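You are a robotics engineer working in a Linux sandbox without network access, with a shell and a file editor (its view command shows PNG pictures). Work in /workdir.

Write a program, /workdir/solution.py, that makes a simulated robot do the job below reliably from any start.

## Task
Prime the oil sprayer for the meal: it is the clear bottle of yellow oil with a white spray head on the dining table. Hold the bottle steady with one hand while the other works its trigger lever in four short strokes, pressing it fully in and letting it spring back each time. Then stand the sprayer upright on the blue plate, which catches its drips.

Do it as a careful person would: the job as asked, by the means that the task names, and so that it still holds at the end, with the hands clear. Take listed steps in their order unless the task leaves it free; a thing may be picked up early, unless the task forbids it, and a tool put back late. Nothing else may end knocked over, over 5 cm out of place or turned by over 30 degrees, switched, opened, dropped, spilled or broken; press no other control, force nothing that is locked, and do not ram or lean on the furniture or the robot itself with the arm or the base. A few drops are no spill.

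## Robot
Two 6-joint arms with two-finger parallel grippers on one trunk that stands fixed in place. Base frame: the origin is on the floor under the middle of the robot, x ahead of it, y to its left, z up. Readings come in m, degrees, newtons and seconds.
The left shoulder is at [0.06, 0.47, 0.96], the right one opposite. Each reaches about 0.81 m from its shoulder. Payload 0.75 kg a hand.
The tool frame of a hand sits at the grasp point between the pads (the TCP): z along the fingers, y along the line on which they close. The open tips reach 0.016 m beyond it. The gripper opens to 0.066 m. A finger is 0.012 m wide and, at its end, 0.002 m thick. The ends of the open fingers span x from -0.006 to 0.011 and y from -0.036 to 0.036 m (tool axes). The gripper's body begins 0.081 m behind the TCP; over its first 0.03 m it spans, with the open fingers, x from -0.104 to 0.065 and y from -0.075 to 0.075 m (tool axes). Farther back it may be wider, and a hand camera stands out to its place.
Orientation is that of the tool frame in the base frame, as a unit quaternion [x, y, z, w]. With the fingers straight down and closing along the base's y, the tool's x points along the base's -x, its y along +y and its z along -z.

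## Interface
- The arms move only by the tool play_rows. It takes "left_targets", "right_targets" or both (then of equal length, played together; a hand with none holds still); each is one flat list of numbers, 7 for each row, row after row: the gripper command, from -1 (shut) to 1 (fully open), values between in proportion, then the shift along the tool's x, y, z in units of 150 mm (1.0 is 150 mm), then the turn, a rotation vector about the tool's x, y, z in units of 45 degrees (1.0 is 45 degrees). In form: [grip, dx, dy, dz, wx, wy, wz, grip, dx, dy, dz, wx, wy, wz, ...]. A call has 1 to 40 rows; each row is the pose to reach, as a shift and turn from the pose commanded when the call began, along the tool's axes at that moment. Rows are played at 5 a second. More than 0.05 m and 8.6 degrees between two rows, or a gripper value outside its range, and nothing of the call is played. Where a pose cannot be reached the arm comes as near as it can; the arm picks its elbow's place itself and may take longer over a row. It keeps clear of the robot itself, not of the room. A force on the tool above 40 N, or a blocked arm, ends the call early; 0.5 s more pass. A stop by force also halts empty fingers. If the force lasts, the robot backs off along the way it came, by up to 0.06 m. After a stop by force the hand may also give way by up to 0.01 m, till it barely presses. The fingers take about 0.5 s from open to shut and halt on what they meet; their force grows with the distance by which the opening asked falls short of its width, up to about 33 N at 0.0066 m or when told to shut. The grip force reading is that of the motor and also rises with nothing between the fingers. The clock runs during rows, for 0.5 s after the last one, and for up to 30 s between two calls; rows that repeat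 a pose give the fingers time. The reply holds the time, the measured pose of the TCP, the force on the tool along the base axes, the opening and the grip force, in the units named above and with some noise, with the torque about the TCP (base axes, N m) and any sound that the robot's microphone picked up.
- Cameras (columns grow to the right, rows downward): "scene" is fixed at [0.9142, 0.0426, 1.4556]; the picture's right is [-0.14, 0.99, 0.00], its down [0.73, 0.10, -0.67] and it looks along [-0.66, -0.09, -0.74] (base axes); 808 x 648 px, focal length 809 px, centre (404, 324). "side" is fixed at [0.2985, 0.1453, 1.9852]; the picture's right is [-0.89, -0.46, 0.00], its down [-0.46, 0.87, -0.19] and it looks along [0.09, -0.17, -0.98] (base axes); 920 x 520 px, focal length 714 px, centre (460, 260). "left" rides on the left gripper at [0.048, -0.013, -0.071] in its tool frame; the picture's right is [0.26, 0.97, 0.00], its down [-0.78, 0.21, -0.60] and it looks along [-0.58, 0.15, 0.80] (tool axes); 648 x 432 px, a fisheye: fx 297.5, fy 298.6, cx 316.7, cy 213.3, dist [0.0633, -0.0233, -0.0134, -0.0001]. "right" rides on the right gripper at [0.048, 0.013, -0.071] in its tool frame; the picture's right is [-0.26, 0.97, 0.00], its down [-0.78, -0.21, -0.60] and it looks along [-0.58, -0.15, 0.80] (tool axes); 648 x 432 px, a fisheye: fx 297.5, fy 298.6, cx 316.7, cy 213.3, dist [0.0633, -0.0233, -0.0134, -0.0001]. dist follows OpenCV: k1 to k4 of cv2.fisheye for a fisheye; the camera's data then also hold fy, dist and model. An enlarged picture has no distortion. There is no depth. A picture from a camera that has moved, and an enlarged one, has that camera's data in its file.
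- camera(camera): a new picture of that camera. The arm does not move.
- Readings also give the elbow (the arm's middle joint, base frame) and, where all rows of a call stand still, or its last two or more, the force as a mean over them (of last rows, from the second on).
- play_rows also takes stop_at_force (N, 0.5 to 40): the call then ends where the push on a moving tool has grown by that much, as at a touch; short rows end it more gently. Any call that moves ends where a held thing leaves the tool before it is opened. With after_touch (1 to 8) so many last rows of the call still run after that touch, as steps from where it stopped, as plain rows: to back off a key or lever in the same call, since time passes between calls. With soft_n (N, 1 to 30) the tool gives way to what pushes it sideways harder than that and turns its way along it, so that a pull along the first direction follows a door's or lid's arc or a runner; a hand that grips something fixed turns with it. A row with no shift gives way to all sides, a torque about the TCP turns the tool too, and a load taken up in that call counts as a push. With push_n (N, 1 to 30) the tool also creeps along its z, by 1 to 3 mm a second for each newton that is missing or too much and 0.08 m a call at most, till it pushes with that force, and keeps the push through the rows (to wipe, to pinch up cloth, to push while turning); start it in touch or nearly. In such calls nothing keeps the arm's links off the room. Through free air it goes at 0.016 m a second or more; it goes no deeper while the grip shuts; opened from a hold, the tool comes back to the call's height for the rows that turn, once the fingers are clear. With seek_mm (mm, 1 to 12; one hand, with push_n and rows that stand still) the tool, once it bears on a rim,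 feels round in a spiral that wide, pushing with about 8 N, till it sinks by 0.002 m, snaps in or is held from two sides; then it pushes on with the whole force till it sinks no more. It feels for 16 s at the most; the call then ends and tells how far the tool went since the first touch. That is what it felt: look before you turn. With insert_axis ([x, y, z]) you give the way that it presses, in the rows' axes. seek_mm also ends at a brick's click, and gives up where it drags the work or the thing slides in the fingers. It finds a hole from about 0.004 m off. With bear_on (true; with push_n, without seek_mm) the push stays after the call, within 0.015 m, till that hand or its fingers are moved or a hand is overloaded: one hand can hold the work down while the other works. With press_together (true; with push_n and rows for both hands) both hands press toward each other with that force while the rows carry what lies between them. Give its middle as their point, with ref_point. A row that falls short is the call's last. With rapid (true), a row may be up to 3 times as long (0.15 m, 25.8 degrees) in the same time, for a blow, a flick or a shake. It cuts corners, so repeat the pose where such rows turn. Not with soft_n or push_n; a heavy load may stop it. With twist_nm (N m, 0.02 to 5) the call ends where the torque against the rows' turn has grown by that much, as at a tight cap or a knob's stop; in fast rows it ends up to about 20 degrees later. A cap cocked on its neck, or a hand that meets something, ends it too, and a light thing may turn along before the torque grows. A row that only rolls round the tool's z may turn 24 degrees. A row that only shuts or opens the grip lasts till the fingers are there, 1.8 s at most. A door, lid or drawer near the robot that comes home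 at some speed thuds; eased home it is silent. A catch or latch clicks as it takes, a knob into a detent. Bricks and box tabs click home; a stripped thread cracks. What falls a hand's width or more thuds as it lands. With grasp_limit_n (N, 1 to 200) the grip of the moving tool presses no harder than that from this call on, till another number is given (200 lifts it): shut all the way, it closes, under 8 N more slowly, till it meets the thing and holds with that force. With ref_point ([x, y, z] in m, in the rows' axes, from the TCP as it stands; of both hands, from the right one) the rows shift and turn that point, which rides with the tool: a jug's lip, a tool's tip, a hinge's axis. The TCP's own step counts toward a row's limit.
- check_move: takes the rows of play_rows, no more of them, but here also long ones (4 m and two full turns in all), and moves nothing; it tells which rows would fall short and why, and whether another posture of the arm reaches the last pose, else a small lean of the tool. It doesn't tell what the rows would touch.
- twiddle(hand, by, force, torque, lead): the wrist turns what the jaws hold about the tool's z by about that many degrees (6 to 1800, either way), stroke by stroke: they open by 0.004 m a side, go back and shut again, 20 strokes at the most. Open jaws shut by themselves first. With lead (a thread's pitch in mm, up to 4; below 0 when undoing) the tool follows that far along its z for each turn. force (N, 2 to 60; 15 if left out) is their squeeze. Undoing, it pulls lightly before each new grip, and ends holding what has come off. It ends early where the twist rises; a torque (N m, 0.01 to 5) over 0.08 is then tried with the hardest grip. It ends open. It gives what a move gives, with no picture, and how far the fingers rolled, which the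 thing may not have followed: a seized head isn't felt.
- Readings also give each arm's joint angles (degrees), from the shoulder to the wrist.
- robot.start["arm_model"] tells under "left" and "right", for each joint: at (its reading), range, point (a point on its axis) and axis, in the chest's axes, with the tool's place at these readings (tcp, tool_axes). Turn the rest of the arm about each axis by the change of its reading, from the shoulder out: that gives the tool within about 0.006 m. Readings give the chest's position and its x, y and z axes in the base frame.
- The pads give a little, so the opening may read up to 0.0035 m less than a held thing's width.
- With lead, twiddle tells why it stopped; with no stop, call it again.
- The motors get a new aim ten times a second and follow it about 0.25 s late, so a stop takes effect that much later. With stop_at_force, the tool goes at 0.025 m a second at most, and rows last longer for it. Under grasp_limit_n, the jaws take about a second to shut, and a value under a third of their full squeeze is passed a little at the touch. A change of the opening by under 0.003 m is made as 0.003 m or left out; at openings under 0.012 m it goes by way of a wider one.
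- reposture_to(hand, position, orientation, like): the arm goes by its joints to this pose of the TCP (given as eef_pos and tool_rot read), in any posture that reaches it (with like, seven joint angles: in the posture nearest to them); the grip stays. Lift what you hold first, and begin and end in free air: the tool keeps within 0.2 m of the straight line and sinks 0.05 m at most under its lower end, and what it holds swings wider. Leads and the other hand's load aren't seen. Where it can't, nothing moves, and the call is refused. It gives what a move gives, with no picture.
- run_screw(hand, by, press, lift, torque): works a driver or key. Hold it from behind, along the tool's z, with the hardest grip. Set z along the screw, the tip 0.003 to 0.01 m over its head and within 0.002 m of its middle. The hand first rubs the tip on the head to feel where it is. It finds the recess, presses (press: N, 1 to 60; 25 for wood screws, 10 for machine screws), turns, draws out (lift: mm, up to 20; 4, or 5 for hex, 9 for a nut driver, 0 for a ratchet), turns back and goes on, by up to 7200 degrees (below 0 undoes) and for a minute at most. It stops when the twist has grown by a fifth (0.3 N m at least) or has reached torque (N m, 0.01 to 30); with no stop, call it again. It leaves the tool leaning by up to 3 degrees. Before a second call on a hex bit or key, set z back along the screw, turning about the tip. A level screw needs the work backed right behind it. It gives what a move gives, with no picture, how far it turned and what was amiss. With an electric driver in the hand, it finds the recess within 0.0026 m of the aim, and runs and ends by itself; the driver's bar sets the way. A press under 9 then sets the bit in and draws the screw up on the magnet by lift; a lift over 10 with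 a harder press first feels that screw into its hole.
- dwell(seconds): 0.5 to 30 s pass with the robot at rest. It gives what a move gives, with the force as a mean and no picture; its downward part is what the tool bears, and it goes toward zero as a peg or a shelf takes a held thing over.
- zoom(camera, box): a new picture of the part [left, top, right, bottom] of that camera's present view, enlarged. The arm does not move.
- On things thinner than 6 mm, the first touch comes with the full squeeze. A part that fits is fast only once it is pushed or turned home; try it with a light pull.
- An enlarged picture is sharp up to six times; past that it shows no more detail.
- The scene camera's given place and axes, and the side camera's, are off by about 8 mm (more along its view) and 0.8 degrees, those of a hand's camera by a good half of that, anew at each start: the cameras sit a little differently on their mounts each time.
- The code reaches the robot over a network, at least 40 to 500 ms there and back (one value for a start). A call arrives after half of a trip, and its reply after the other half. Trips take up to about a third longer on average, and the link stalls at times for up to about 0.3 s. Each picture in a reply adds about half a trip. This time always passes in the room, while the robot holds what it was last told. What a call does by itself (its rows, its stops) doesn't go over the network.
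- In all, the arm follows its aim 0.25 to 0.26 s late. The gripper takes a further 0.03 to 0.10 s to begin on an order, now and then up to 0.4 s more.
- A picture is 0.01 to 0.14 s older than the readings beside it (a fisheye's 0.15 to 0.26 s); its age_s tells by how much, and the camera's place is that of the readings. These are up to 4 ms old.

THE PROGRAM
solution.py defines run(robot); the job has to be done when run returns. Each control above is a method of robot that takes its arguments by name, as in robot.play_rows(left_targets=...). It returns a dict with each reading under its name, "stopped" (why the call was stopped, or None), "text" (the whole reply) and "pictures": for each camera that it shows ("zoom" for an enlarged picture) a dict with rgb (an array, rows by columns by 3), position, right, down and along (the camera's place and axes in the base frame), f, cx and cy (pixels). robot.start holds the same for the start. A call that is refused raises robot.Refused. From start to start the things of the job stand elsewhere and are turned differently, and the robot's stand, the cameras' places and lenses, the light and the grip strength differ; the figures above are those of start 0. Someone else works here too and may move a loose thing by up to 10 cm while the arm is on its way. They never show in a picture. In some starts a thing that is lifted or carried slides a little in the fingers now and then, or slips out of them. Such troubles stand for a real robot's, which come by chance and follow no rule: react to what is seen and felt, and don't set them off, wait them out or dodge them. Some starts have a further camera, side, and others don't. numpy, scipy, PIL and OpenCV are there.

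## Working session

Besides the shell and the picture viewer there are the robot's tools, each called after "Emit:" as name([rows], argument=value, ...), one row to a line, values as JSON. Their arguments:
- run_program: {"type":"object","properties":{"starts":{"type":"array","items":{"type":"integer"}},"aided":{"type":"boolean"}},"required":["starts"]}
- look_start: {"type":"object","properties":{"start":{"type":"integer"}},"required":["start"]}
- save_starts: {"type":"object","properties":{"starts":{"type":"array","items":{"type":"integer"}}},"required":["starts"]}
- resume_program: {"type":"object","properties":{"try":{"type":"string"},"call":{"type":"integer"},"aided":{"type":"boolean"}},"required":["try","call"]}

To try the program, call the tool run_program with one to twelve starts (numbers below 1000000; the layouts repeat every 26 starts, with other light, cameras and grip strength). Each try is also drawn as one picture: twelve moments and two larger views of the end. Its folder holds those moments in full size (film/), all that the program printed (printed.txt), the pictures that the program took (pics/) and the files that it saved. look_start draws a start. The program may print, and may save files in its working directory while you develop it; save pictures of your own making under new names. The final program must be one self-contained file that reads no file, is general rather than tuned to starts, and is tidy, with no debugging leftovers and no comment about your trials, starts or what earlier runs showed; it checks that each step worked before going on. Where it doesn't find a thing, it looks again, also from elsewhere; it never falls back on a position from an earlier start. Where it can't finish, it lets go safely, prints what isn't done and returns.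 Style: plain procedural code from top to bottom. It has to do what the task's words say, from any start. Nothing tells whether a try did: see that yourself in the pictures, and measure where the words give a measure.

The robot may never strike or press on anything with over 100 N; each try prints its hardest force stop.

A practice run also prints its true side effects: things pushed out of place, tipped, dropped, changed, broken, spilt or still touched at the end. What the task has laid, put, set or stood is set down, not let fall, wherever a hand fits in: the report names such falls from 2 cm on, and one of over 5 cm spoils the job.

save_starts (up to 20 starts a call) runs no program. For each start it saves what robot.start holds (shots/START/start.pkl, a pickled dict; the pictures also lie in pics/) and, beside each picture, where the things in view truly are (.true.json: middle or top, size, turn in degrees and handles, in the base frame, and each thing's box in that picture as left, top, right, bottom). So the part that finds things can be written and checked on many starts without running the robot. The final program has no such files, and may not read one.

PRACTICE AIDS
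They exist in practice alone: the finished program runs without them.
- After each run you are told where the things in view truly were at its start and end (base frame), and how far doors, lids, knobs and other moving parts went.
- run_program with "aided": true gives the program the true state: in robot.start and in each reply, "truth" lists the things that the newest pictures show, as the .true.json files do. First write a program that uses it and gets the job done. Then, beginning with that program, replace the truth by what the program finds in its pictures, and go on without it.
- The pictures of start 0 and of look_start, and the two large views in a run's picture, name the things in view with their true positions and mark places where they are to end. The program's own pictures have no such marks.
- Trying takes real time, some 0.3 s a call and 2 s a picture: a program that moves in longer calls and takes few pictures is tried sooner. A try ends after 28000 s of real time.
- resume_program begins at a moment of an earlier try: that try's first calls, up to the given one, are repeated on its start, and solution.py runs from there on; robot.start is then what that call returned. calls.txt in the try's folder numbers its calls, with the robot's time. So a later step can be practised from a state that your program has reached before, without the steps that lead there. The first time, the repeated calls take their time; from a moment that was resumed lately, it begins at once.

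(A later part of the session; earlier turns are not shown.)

```bash
cd /workdir; cat src/20_motion.py; cat src/30_plan.py
```

```text
# ---------------------------------------------------------------- the arms

def aim(direction, pitch):
    """Tool axes for fingers that point along an azimuth, pitch degrees below level, camera underneath."""
    return turn("z", direction) @ turn("y", 90 + pitch)


def forward(hand, joints):
    """Tool pose for the angles of base, shoulder, elbow and the three wrist joints."""
    base, shoulder, elbow, twist, bend, roll = joints
    upper = turn("z", base) @ turn("y", shoulder)
    fore = upper @ turn("y", elbow)
    tool = fore @ turn("ZYZ", [twist, bend, roll])
    return SHOULDER[hand] + upper @ UPPER_ARM + FOREARM * fore[:, 2] + HAND * tool[:, 2], tool


def inverse(hand, tcp, tool):
    """Joint angles for a tool pose, with the elbow up and the wrist bent upward, as work at the table needs."""
    wrist = tcp - HAND * tool[:, 2] - SHOULDER[hand]
    stretch, upper = np.linalg.norm(wrist), np.linalg.norm(UPPER_ARM)
    slope = np.degrees(np.arccos(wrist[2] / stretch))

    def corner(near, far):
        return np.degrees(np.arccos(np.clip((near ** 2 + stretch ** 2 - far ** 2) / (2 * near * stretch), -1, 1)))

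    shoulder = slope - corner(upper, FOREARM) - np.degrees(np.arcsin(UPPER_ARM[0] / upper))
    fore = slope + corner(FOREARM, upper)
    rest = (turn("z", azimuth(wrist)) @ turn("y", fore)).T @ tool
    return np.array([azimuth(wrist), shoulder, fore - shoulder, azimuth(-rest[:, 2]),
                     -np.degrees(np.arccos(np.clip(rest[2, 2], -1, 1))), azimuth(rest[2] * [1, -1, 0])])


def raised(hand, pose):
    """Joint angles that have the wrist as at a pose, but high above everything on the table."""
    return np.append(inverse(hand, pose[0] + CLEARANCE * UP, pose[1])[:3], inverse(hand, *pose)[3:])


def call(job, name, **arguments):
    reply = getattr(job.robot, name)(**arguments)
    if "left_eef_pos" in reply:
        job.readings = reply
    return reply


def pose_of(job, hand):
    return (np.array(job.readings[hand + "_eef_pos"]),
            Rotation.from_quat(job.readings[hand + "_tool_rot"]).as_matrix())


def joints_of(job, hand):
    return inverse(hand, *pose_of(job, hand))


def rotation_vector(matrix):
    return Rotation.from_matrix(matrix).as_rotvec()


def pose_error(job, hand, goal):
    """The shift and the turn (rotation vector) that would take a hand to a goal pose."""
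    tcp, tool = pose_of(job, hand)
    return np.array([goal[0] - tcp, rotation_vector(goal[1] @ tool.T)])


def push_lead(hand, joints, force, offset=(0, 0, 0)):
    """How far each joint must be led, in degrees, for the tool to exert a force at an offset along its axes."""
    places = [tcp + tool @ offset for tcp, tool in
              (forward(hand, joints + np.degrees(step)) for step in 1e-4 * np.eye(7, 6))]
    return GIVE * ((places[:6] - places[6]) @ force) / 1e-4


def sag(job, hand, joints):
    """The lead with which an arm stays at these joint angles under its own weight and its load."""
    return SAG + push_lead(hand, joints, WEIGHT * UP * (hand == job.holder))


def travel(job, hand, joints, halvings=2):
    """Swing an arm through free air to the given joint angles, in shorter legs if one is refused."""
    lead = SAG + np.clip(SLACK_GAIN * (joints - joints_of(job, hand)), -SLACK, SLACK)
    tcp, tool = forward(hand, joints + lead)
    try:
        reply = call(job, "reposture_to", hand=hand, position=tcp.tolist(),
                     orientation=Rotation.from_matrix(tool).as_quat().tolist(),
                     like=np.insert(joints * MIRROR[hand], 2, 0).tolist())
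    except job.robot.Refused as refusal:
        if not halvings:
            raise Trouble(f"the {hand} arm finds no way: {refusal}") from refusal
        halfway = (np.delete(job.readings[hand + "_joint angles"], 2) * MIRROR[hand] + joints) / 2
        for leg in (halfway, joints):
            travel(job, hand, leg, halvings - 1)
        return
    job.lead[hand] = lead
    if reply["stopped"]:
        raise Trouble(f"the {hand} arm was stopped on its way: {reply['stopped']}")


def descend(job, hand, pose):
    """Take a hand from up high to a pose near the table, coming down from straight above."""
    travel(job, hand, raised(hand, pose))
    job.low[hand] = True
    travel(job, hand, inverse(hand, *pose))


def play(job, aims, **options):
    """Take arms through lists of joint aims, the first of which is the one that they have now."""
    targets = {}
    for hand, (start, *rest) in aims.items():
        origin, axes = forward(hand, start)
        poses = (forward(hand, joints) for joints in rest)
        steps = [np.append((tcp - origin) @ axes, rotation_vector(axes.T @ tool)) for tcp, tool in poses]
        targets[hand + "_targets"] = np.insert(steps / ROW_UNITS, 0, job.grip[hand], 1).ravel().tolist()
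    stopped = call(job, "play_rows", **targets, **options)["stopped"]
    for hand in aims:
        joints = joints_of(job, hand)
        balance = sag(job, hand, joints)
        job.lead[hand] = balance + np.clip(aims[hand][-1] - joints - balance, -SLACK, SLACK) * (not stopped)
    return stopped


def drive(job, hand, goal, speed, **options):
    """Play one straight move and return why it was stopped, if it was.

    Friction leaves every joint some slack: each is led by that much the way it has to go, and let go at the end.
    """
    (tcp, tool), (shift, twist) = pose_of(job, hand), pose_error(job, hand, goal)
    rows = int(np.clip(np.ceil(5 * (np.linalg.norm(shift) + 0.3 * np.linalg.norm(twist)) / speed), 2, 36))
    joints = joints_of(job, hand)
    aims = [joints + job.lead[hand]]
    slack = job.lead[hand] - sag(job, hand, joints)
    for phase in np.linspace(0, 1, rows + 1)[1:]:
        part = phase - 0.1 * np.sin(2 * np.pi * phase)
        before, joints = joints, inverse(hand, tcp + part * shift, spin(part * twist) @ tool)
        slack = np.clip(slack + SLACK_GAIN * (joints - before), -SLACK, SLACK)
        aims.append(joints + sag(job, hand, joints) + slack)
    return play(job, {hand: aims + [aims[-1]] * 3 + [aims[-1] - slack]}, **options)


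def move(job, hand, goal, speed, tolerance):
    """Move in a straight line and correct until the readings show the hand at its goal."""
    for _ in range(4):
        if np.linalg.norm(pose_error(job, hand, goal) * [[1], [0.1]], axis=1).max() < tolerance:
            return
        stopped = drive(job, hand, goal, speed)
        if stopped:
            raise Trouble(f"a move of the {hand} hand was stopped: {stopped}")
    if np.linalg.norm(pose_error(job, hand, goal)[0]) > tolerance + 0.006:
        raise Trouble(f"the {hand} hand does not get to its goal")


def set_grip(job, hand, grip):
    job.grip[hand] = grip
    call(job, "play_rows", **{hand + "_targets": [grip, 0, 0, 0, 0, 0, 0] * 4})


# ---------------------------------------------------------------- planning

def hold_pose(foot, direction, standoff=0.0):
    """The tool pose for a grasp round the glass from the side, or for a place short of it."""
    return foot + GRASP_HEIGHT * UP - standoff * heading(direction), aim(direction, GRASP_PITCH)


def backed_off(pose, rise):
    """The pose from which a hand takes its first look, before it goes in to a working pose."""
    direction = azimuth(pose[1][:, 2])
    return pose[0] + rise * UP - LOOK_DISTANCE * heading(direction), aim(direction, LOOK_PITCH)


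def press_pose(sprayer, side, gap, standoff=0.0):
    """The tool pose that lays the side of the fingers across the trigger, gap from the bottle's axis.

    side is 1 if the nozzle points to the left of the holding hand and -1 if to its right.
    """
    return (sprayer["foot"] + sprayer["axes"] @ [gap, side * (PRESS_OVERLAP - standoff), PRESS_HEIGHT],
            sprayer["axes"] @ turn("y", PRESS_ROLL) @ aim(side * (90 + FINGER_WEDGE), PRESS_PITCH))


def strain(hand, pose):
    """A cost that grows as an arm nears its limits and is infinite beyond them."""
    stretch = np.linalg.norm(pose[0] - HAND * pose[1][:, 2] - SHOULDER[hand])
    _, shoulder, _, twist, bend, _ = inverse(hand, *pose)
    excess = np.array([(stretch - 0.51) / 0.07, (0.3 - stretch) / 0.1, (shoulder - 50) / 13,
                       (abs(twist) - 115) / 35, (-bend - 70) / 30])
    return np.inf if excess.max() > 1 else (np.maximum(excess, 0) ** 2).sum()


def hold_cost(scene, hand, foot, direction, standoff=0.0):
    """The cost of holding the bottle at a spot, with room for the hand to come and go by standoff."""
    trail = foot - np.arange(0.04, 0.13 + standoff, 0.02)[:, None] * heading(direction)
    room = np.linalg.norm((scene.obstacles[:, None] - trail)[..., :2], axis=2).min(initial=1) - OBSTACLE_RADIUS
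    if room < 0.03 or trail[-1, 0] < PLATFORM_FRONT + 0.02:
        return np.inf
    far_out = strain(hand, backed_off(hold_pose(foot, direction), 0.02)) if standoff else 0
    return max(strain(hand, hold_pose(foot, direction)), far_out) + 2 * (max(0.08 - room, 0) / 0.04) ** 2


def grasp_costs(scene, hand, foot):
    return np.array([hold_cost(scene, hand, foot, direction, 0.1) for direction in DIRECTIONS])


def way_clear(scene, hand, start, end):
    """Whether the held bottle can go straight from one (foot, direction) to another."""
    return all(np.isfinite(hold_cost(scene, hand, start[0] + part * (end[0] - start[0]),
                                     start[1] + part * (end[1] - start[1])))
               for part in np.linspace(0.15, 0.85, 6))


def leverage(foot, nozzle):
    """The longer of the lever arms that a push on the trigger has about the arms' base joints."""
    return max(abs(np.cross(foot - shoulder, heading(nozzle))[2]) for shoulder in SHOULDER.values())


def choose_station(scene, hand, side):
    """The cheapest (cost, foot, direction) at which one hand holds the bottle for the other to press."""
    best = (np.inf, None, None)
    toward = unit((scene.foot - scene.plate + 1e-6) * [1, 1, 0])
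    aside = np.arange(PLATE_RADIUS + 0.05, np.linalg.norm(scene.foot - scene.plate) + 0.02, 0.03)
    for away in (0, *aside):
        foot = scene.plate + away * toward
        for direction in -SIDE[hand] * np.arange(50, 131, 2.5):
            pressing = press_pose(upright(foot + HOVER * UP, direction + 90 * side), side, READY_GAP)
            cost = hold_cost(scene, hand, foot, direction) + (0.5 + 2 * away) * (away > 0) \
                + (max(leverage(foot, direction + 90) - 0.44, 0) / 0.04) ** 2 \
                + max(strain(OTHER[hand], pose) for pose in (pressing, backed_off(pressing, -0.03)))
            best = min(best, (cost, foot, direction), key=lambda station: station[0])
    return best


def plan_grasp(scene, primed):
    """The next grasp: the one that finishes the job or, failing that, one that stands the bottle handier.

    To be primed, the bottle has to be held with its trigger to one side of the hand.
    """
    nozzles = np.arange(0, 360, 5)
    gap = np.linalg.norm((scene.plate - scene.foot)[:2])
    spots = [scene.foot] + [scene.foot + way / gap * (scene.plate - scene.foot)
                            for way in np.arange(0.05, gap - PLATE_RADIUS - 0.055, 0.05)]
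    costs = {hand: np.array([grasp_costs(scene, hand, spot) for spot in spots]) for hand in SIDE}
    finishing = np.full((len(spots), len(nozzles)), np.inf)
    options = []
    for hand in SIDE:
        placing = grasp_costs(scene, hand, scene.plate)
        for side in (1, -1):
            cost, foot, direction = (0, scene.plate, DIRECTIONS[placing.argmin()]) if primed \
                else choose_station(scene, hand, side)
            askew = wrap(nozzles[:, None] - DIRECTIONS - 90 * side) * (not primed)
            total = cost + placing.min() + costs[hand][:, None] + np.where(np.abs(askew) > 10, np.inf, (askew / 12) ** 2)
            finishing = np.minimum(finishing, total.min(2))
            options += [(value, hand, DIRECTIONS[k], foot, direction, side)
                        for k, value in enumerate(total[0, round(scene.nozzle / 5) % len(nozzles)]) if value < np.inf]
    detour = 2 * REGRASP_COST + np.abs(wrap(nozzles[:, None] - nozzles)) / 30
    finishing = np.minimum(finishing, (finishing[:, None] + detour).min(2))
    turns = DIRECTIONS - DIRECTIONS[:, None]
    for hand in SIDE:
        for spot, leaving, remaining in zip(spots, costs[hand], finishing):
            total = REGRASP_COST + costs[hand][0][:, None] + leaving + np.abs(turns) / 200 \
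                + maximum_filter1d(remaining, 5, mode="wrap")[(round(scene.nozzle / 5) + turns // 5) % len(nozzles)]
            options += [(total[i, k], hand, DIRECTIONS[i], spot, DIRECTIONS[k], None)
                        for i, k in np.argwhere(total < np.inf)]
    for cost, hand, grasp, foot, direction, side in sorted(options, key=lambda option: option[0]):
        if way_clear(scene, hand, (scene.foot, grasp), (foot, direction)):
            return SimpleNamespace(hand=hand, grasp=grasp, foot=foot, direction=direction, side=side, cost=cost)
    raise Trouble("no hand can take the sprayer where it stands")
```

```bash
cd /workdir; cat src/40_job.py; cat dev/log.py
```

```text
# ---------------------------------------------------------------- surveying the table

def look(job, camera):
    view = make_view(call(job, "camera", camera=camera)["pictures"][camera], job.gains[camera])
    if camera not in SIDE:
        return view
    return mounted(view, job.mounts[camera], *pose_of(job, camera), job.readings[camera + "_opening"])


def park(job, hand, lookout=LOOKOUTS[0]):
    joints = lookout * MIRROR[hand]
    if np.linalg.norm(pose_error(job, hand, forward(hand, joints))) > 0.05:
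        travel(job, hand, joints)


def slide_to_level(view, foot, level):
    """Where a bottle's foot is, given its height: one picture tells little of its distance."""
    ray = foot + 0.1 * UP - view["eye"]
    return foot + ray * (level - foot[2]) / ray[2]


def survey(job):
    """Find the sprayer, its nozzle, the plate and the obstacles, looking from more places if need be."""
    sightings = []
    for lookout in LOOKOUTS:
        for hand in SIDE:
            park(job, hand, lookout)
        for view in (look(job, camera) for camera in ("scene", "right", "left")):
            fit = search_sprayer(view)
            if fit:
                sightings.append((view, fit))
        if not sightings:
            continue
        foot = slide_to_level(sightings[0][0], sightings[0][1]["foot"], TABLE)
        views = [dict(view, eye=view["eye"] + foot - slide_to_level(view, fit["foot"], TABLE))
                 for view, fit in sightings]
        plate, certainty = next((found for found in map(search_plate, views) if found[1] > 0.55), (None, 0))
        scores = sum(nozzle_scores(view, fit) for view, fit in sightings)
        nozzle = NOZZLE_ANGLES[scores.argmax()]
        lead = scores.max() - scores[np.abs(wrap(NOZZLE_ANGLES - nozzle)) > 30].max()
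        if certainty and (lead > 2 or lookout is LOOKOUTS[-1]):
            return SimpleNamespace(foot=foot, nozzle=nozzle, plate=plate, axis=sightings[0][1]["axes"][:, 2],
                                   obstacles=np.concatenate([search_obstacles(view, foot) for view in views]))
    raise Trouble("the blue plate is not in sight" if sightings else "no upright sprayer is in sight")


# ---------------------------------------------------------------- holding the bottle

def fit_nozzle(view, pose):
    """A fitted pose, turned about the bottle's axis to where the picture shows nozzle and trigger."""
    angle = NOZZLE_ANGLES[nozzle_scores(view, pose).argmax()]
    pose = dict(pose, axes=pose["axes"] @ turn("z", angle - azimuth(pose["axes"][:, 0])))
    return refine_sprayer(view, pose, ["oil", "head", "nozzle", "trigger"], (0.003, 1, 5, 0.01), [4, 3, 2])


def held_sprayer(job):
    """The pose of the held bottle by the holding arm's readings."""
    tcp, tool = pose_of(job, job.holder)
    return {"foot": tcp + tool @ job.held["foot"], "axes": tool @ job.held["axes"], "pressed": 0.0}


def remember_hold(job, sprayer):
    tcp, tool = pose_of(job, job.holder)
    job.held = {"foot": (sprayer["foot"] - tcp) @ tool, "axes": tool.T @ sprayer["axes"]}


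def grasp(job, scene, hand, direction):
    """Close a hand round the glass, steering by its own camera."""
    descend(job, hand, backed_off(hold_pose(scene.foot, direction), 0.02))
    sprayer = upright(scene.foot, scene.nozzle)
    for standoff, reach in ((0.08, 0.06), (0.038, 0.025), (0.0, 0.01), (0.0, 0.008), (0.0, 0.008), (0.0, 0.008)):
        sprayer = fit_sprayer(look(job, hand), sprayer, reach)
        if not convincing(sprayer):
            raise Trouble("the sprayer is not where it was")
        tcp, tool = pose_of(job, hand)
        offset = (sprayer["foot"] + GRASP_HEIGHT * sprayer["axes"][:, 2] - tcp) @ tool
        if (np.abs(offset) < [0.005, 0.003, 0.004]).all():
            break
        lean = spin(np.cross(UP, sprayer["axes"][:, 2]))
        place, attitude = hold_pose(np.zeros(3), direction, standoff)
        move(job, hand, (sprayer["foot"] + lean @ place, lean @ attitude), 0.08 if standoff else 0.04, 0.002 + standoff / 20)
    else:
        raise Trouble("the fingers do not get round the bottle")
    job.holder = hand
    job.shift = sprayer["foot"] - scene.foot
    remember_hold(job, sprayer)
    set_grip(job, hand, -1)
    check_hold(job)
    view = look(job, hand)
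    remember_hold(job, fit_nozzle(view, fit_sprayer(view, sprayer, 0.008)))


def check_hold(job):
    if abs(job.readings[job.holder + "_opening"] - HELD_OPENING) > 0.005:
        raise Trouble("the bottle is not between the fingers")


def carry_pose(job, foot, direction):
    """The tool pose that has the held bottle upright, with its foot at a place of the survey's frame."""
    attitude = aim(direction, GRASP_PITCH)
    attitude = spin(np.cross(attitude @ job.held["axes"][:, 2], UP)) @ attitude
    return foot + job.shift - attitude @ job.held["foot"], attitude


def direction_of(job, hand):
    return azimuth(pose_of(job, hand)[1][:, 2])


def carry(job, foot, direction, height):
    """Lift the bottle and take it to a place, height above the table."""
    hand = job.holder
    here = (held_sprayer(job)["foot"] - job.shift) * [1, 1, 0] + TABLE * UP
    move(job, hand, carry_pose(job, here + height * UP, direction_of(job, hand)), 0.05, 0.004)
    check_hold(job)
    move(job, hand, carry_pose(job, foot + height * UP, direction), 0.1, 0.004)
    check_hold(job)


def set_down(job):
    """Lower the bottle until something bears it."""
    hand = job.holder
    tcp, tool = pose_of(job, hand)
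    for _ in range(8):
        depth = min(max(held_sprayer(job)["foot"][2] - job.shift[2] - TABLE - 0.012, 0) + 0.012, 0.04)
        goal = np.append(tcp[:2], pose_of(job, hand)[0][2] - depth), tool
        stopped = drive(job, hand, goal, 0.02)
        lag = -pose_error(job, hand, goal)[0, 2]
        if stopped or lag > 0.006:
            return
    raise Trouble("the bottle finds nothing to stand on")


def withdraw(job, hand):
    """Open a hand, draw it back along its fingers and raise it clear of the table."""
    if job.grip[hand] < 1:
        set_grip(job, hand, 1)
    if job.holder == hand:
        job.holder = None
    tcp, tool = pose_of(job, hand)
    back = tcp - 0.09 * heading(direction_of(job, hand))
    move(job, hand, (back, tool), 0.06, 0.02)
    travel(job, hand, raised(hand, (back, tool)))
    job.low[hand] = False


# ---------------------------------------------------------------- working the trigger

def trigger_angle(job):
    """How far the trigger is pressed, in degrees, as the holding hand's camera sees it."""
    check_hold(job)
    view = look(job, job.holder)
    sprayer = refine_sprayer(view, held_sprayer(job), ["oil", "head", "nozzle"], (0.003, 3, 3, 0.01), [8, 5, 3, 2])
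    remember_hold(job, sprayer)
    angles = np.arange(-4, 24, 0.25)
    scores = []
    for angle in angles:
        points, outward = placed_outline(view, dict(sprayer, pressed=angle), "trigger")
        edges = edge_profiles(view, points, outward, 2, "lab")[2]
        scores.append((edges @ [0.1, 0.25, 0.3, 0.25, 0.1] * in_sight(view, points)).sum())
    return angles[np.argmax(scores)]


def approach_trigger(job, hand, side):
    """Bring the side of the closed fingers in front of the trigger; returns the sprayer as that hand sees it."""
    sprayer = held_sprayer(job)
    sprayer["foot"] = sprayer["foot"] - job.shift
    sprayer["axes"] = turn("z", azimuth(sprayer["axes"][:, 0]))
    descend(job, hand, backed_off(press_pose(sprayer, side, READY_GAP), -0.03))
    sprayer = fit_sprayer(look(job, hand), sprayer, 0.05)
    if not convincing(sprayer):
        raise Trouble("the free hand does not see the held sprayer")
    for standoff, reach in ((0.12, 0.02), (0.08, 0.008)):
        move(job, hand, press_pose(sprayer, side, READY_GAP, standoff), 0.08, 0.004)
        view = look(job, hand)
        parts = ["head", "nozzle", "trigger"]
        sprayer = refine_sprayer(view, align_edges(view, sprayer, parts, reach), parts, (0.005, 2, 3, 0.01), [4, 3, 2, 2])
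        if sprayer["quality"].get("head", 0) < 0.3:
            raise Trouble("the free hand does not see the spray head")
    set_grip(job, hand, -1)
    return sprayer


def trigger_tip(sprayer):
    return sprayer["foot"] + sprayer["axes"] @ [0.05, 0, PRESS_HEIGHT]


def stroke(job, hand, side, push):
    """Press the trigger, harder than push if need be, until it is fully in, and let it go; returns the push it took.

    The pressing hand swings about its wrist while both arms brace against the force.
    """
    holder, (tcp, tool) = job.holder, pose_of(job, hand)
    sprayer = held_sprayer(job)
    outward, axis = sprayer["axes"][:, 0], sprayer["axes"][:, 2]
    joints = {name: joints_of(job, name) for name in SIDE}
    rest = {name: joints[name] + sag(job, name, joints[name]) for name in SIDE}
    brace = {hand: push_lead(hand, joints[hand], -outward),
             holder: push_lead(holder, joints[holder], outward, trigger_tip(job.held))}
    now = {name: joints[name] + job.lead[name] for name in SIDE}
    while True:
        swung = spin(side * (0.022 + 0.0006 * push) / HAND * axis) @ tool
        aims = {name: rest[name] + push * brace[name] for name in SIDE}
        aims[hand] += inverse(hand, tcp + HAND * (swung - tool)[:, 2], swung) - joints[hand]
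        stopped = play(job, {name: np.linspace(now[name], aims[name], 5) for name in SIDE})
        now = aims
        log('push',round(push,1),'Fest',*[f"{push-(joints_of(job,h)-joints[h])[0]/brace[h][0]:.1f}" for h in (hand,holder)],' | '.join(f"{h[0]} F{job.readings[h+'_force']} dq {np.round((joints_of(job,h)-joints[h]),1)} mv {np.round(-pose_error(job,h,forward(h,joints[h]))[0]*1e3)}" for h in (hand,holder)))
        angle = trigger_angle(job)
        angle = TRUTH['oil sprayer trigger']['now']
        if stopped or angle > 19.3 or push >= HARDEST_PUSH:
            break
        push = min(push + max(2, 0.03 * push * (20 - angle)), HARDEST_PUSH)
    play(job, {name: np.linspace(now[name], rest[name], 5) for name in SIDE})
    if angle <= 19.3:
        raise Trouble("the trigger does not go fully in")
    return push


def prime(job, side):
    """Work the trigger until the sprayer has had all its strokes."""
    hand = OTHER[job.holder]
    sprayer = approach_trigger(job, hand, side)
    place, attitude = press_pose(sprayer, side, READY_GAP)
    place -= trigger_tip(held_sprayer(job))
    push = LIGHTEST_PUSH
    trigger_angle(job)
    while job.strokes < STROKES:
        move(job, hand, (place + trigger_tip(held_sprayer(job)), attitude), 0.08, 0.003)
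        push = stroke(job, hand, side, push)
        job.strokes += 1
        trigger_angle(job)
    tcp, tool = pose_of(job, hand)
    move(job, hand, (tcp + sprayer["axes"] @ [0.005, -side * 0.05, 0], tool), 0.08, 0.01)
    withdraw(job, hand)
    park(job, hand)


# ---------------------------------------------------------------- the job

def begin(robot):
    job = SimpleNamespace(robot=robot, readings=robot.start, strokes=0, holder=None, held=None, shift=None,
                          grip=dict.fromkeys(SIDE, 1), low=dict.fromkeys(SIDE, False),
                          lead=dict.fromkeys(SIDE, np.zeros(6)))
    pictures = robot.start["pictures"]
    job.gains = {camera: colour_gains(pictures[camera]["rgb"]) for camera in ("scene", *SIDE)}
    job.mounts = {hand: calibrate_mount(make_view(pictures[hand], job.gains[hand]), *pose_of(job, hand),
                                        robot.start[hand + "_opening"]) for hand in SIDE}
    return job


def handle_sprayer(job, scene):
    plan = plan_grasp(scene, job.strokes == STROKES)
    grasp(job, scene, plan.hand, plan.grasp)
    if plan.side is None:
        carry(job, plan.foot, plan.direction, 0.018)
    else:
        carry(job, plan.foot, plan.direction, HOVER)
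        if job.strokes < STROKES:
            prime(job, plan.side)
        costs = grasp_costs(scene, plan.hand, scene.plate) + np.abs(DIRECTIONS - plan.direction) / 100
        carry(job, scene.plate, DIRECTIONS[costs.argmin()], HOVER)
    set_down(job)
    withdraw(job, plan.hand)


def run(robot):
    job = begin(robot)
    for _ in range(4):
        scene = survey(job)
        if job.strokes == STROKES and np.linalg.norm(scene.foot - scene.plate) < 0.05:
            return
        handle_sprayer(job, scene)


# ======== dev logging
import pickle, time as _time, traceback
np.set_printoptions(suppress=True,linewidth=200)
LOG=open('log.txt','w'); DATA=[]; TRUTH={}; STACK=[]
_print=print
def log(*a): LOG.write('  '*len(STACK)+' '.join(map(str,a))+'\n'); LOG.flush()
def print(*a): log('PRINT',*a); _print(*a)
def tr():
    o=TRUTH.get('oil sprayer')
    if not o: return ''
    a=np.radians(o['yaw']); return f"[true ({o['centre'][0]+0.004*np.cos(a):.3f},{o['centre'][1]+0.004*np.sin(a):.3f},{o['foot_top_z'][0]:.3f}) nz {wrap(o['yaw']+180):.0f} tilt {o.get('tilt')} trig {TRUTH.get('oil sprayer trigger',{}).get('now')}]"
_call=call; NCALL=[0]
def call(job,name,**k):
    r=_call(job,name,**k); NCALL[0]+=1
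    TRUTH.update({t['name']:t for t in r.get('truth',[])})
    if r.get('stopped'): log('STOPPED',name,r['stopped'],'|',r.get('text','')[:300])
    if name=='camera':
        DATA.append(dict(n=NCALL[0],tag='/'.join(STACK),cam=k['camera'],pic=r['pictures'][k['camera']],readings={a:b for a,b in job.readings.items() if a not in('pictures','arm_model')},truth=dict(TRUTH),held=getattr(job,'held',None),holder=getattr(job,'holder',None),gains=job.gains,mounts=job.mounts))
    else:
        t=r.get('text','')
        for l in t.split('\n'):
            if 'out of reach' in l: log('REACH',l)
        if 'sound' in t.lower() or 'microphone' in t.lower(): log('SOUND',[l for l in t.split('\n') if 'sound' in l.lower() or 'microphone' in l.lower()])
    return r
def _wrap(name,after=None):
    f=globals()[name]
    def g(*a,**k):
        log(f'>{name} #{NCALL[0]}',*[np.round(x,3) if isinstance(x,(np.ndarray,float)) else x for x in a if isinstance(x,(str,int,float,np.ndarray,np.integer))]); STACK.append(name)
        try: r=f(*a,**k)
        except Trouble as e: log('TROUBLE',e); raise
        finally: STACK.pop()
        if after: log(f'<{name}',after(r,*a))
        return r
    globals()[name]=g
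def _after(name,after):
    f=globals()[name]
    def g(*a,**k):
        r=f(*a,**k); log(name,after(r,*a,**k)); return r
    globals()[name]=g
def ps(p): return 'None' if p is None else f"foot {np.round(p['foot'],4)} lean {np.round(np.degrees(p['axes'][:2,2]),1)} nz {azimuth(p['axes'][:,0]):.1f} q {({k:round(v,2) for k,v in p.get('quality',{}).items()})}"
def hs(job,h): return f"{h[0]} {np.round(job.readings[h+'_eef_pos'],3)} F{np.round(job.readings[h+'_force']).astype(int)} o{job.readings[h+'_opening']}"
def inh(job): 
    a=job.held['axes']; return f"grip point in tool {np.round((job.held['foot']+GRASP_HEIGHT*a[:,2])*1e3,1)} axis {np.round(np.degrees(a[:,2]),1)} nozzle {np.degrees(np.arctan2(a[1,0],a[2,0])):.1f}"
_after('drive',lambda r,job,h,g,*a,**k:f"{hs(job,h)} err {np.round(-pose_error(job,h,g)[0]*1e3,1)} {np.round(-np.degrees(pose_error(job,h,g)[1]),1)} t{job.readings['t']} {tr()}")
_after('travel',lambda r,job,h,g,*a:f"{hs(job,h)} err {np.round(-pose_error(job,h,forward(h,g))[0]*1e3,1)} q{job.readings[h+'_joint angles']} t{job.readings['t']}")
_after('set_grip',lambda r,job,h,g:f"{hs(job,h)} {tr()}")
for n in ('search_sprayer','fit_nozzle'): _after(n,lambda r,*a:ps(r))
_fit=fit_sprayer
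def fit_sprayer(*a):
    r=_fit(*a)
    if 'survey' not in STACK: log('fit',ps(r))
    return r
_after('search_plate',lambda r,*a:f"{np.round(r[0],3)} {r[1]:.2f} true {TRUTH.get('side plate',{}).get('centre')}")
_after('plan_grasp',lambda r,*a:str(r))
_after('trigger_angle',lambda r,job:f"{r} {inh(job)} {tr()}")

_wrap('survey',lambda s,job:f"foot {np.round(s.foot,3)} nz {s.nozzle} plate {np.round(s.plate,3)} obst {len(s.obstacles)} {tr()}")
_wrap('grasp',lambda r,job,*a:f"{inh(job)} shift {np.round(job.shift,3)} {tr()}")
_wrap('approach_trigger',lambda r,*a:ps(r))
for n in ('carry','prime','set_down','withdraw'): _wrap(n)
_run=run
def run(robot):
    TRUTH.update({t['name']:t for t in robot.start.get('truth',[])}); t0=_time.process_time()
    try: _run(robot)
    except Exception as e: log(traceback.format_exc()); _print('EXC',repr(e)[:200])
    log('END calls',NCALL[0],'cpu',round(_time.process_time()-t0,1),tr())
    pickle.dump(DATA,open('data.pkl','wb'))
```

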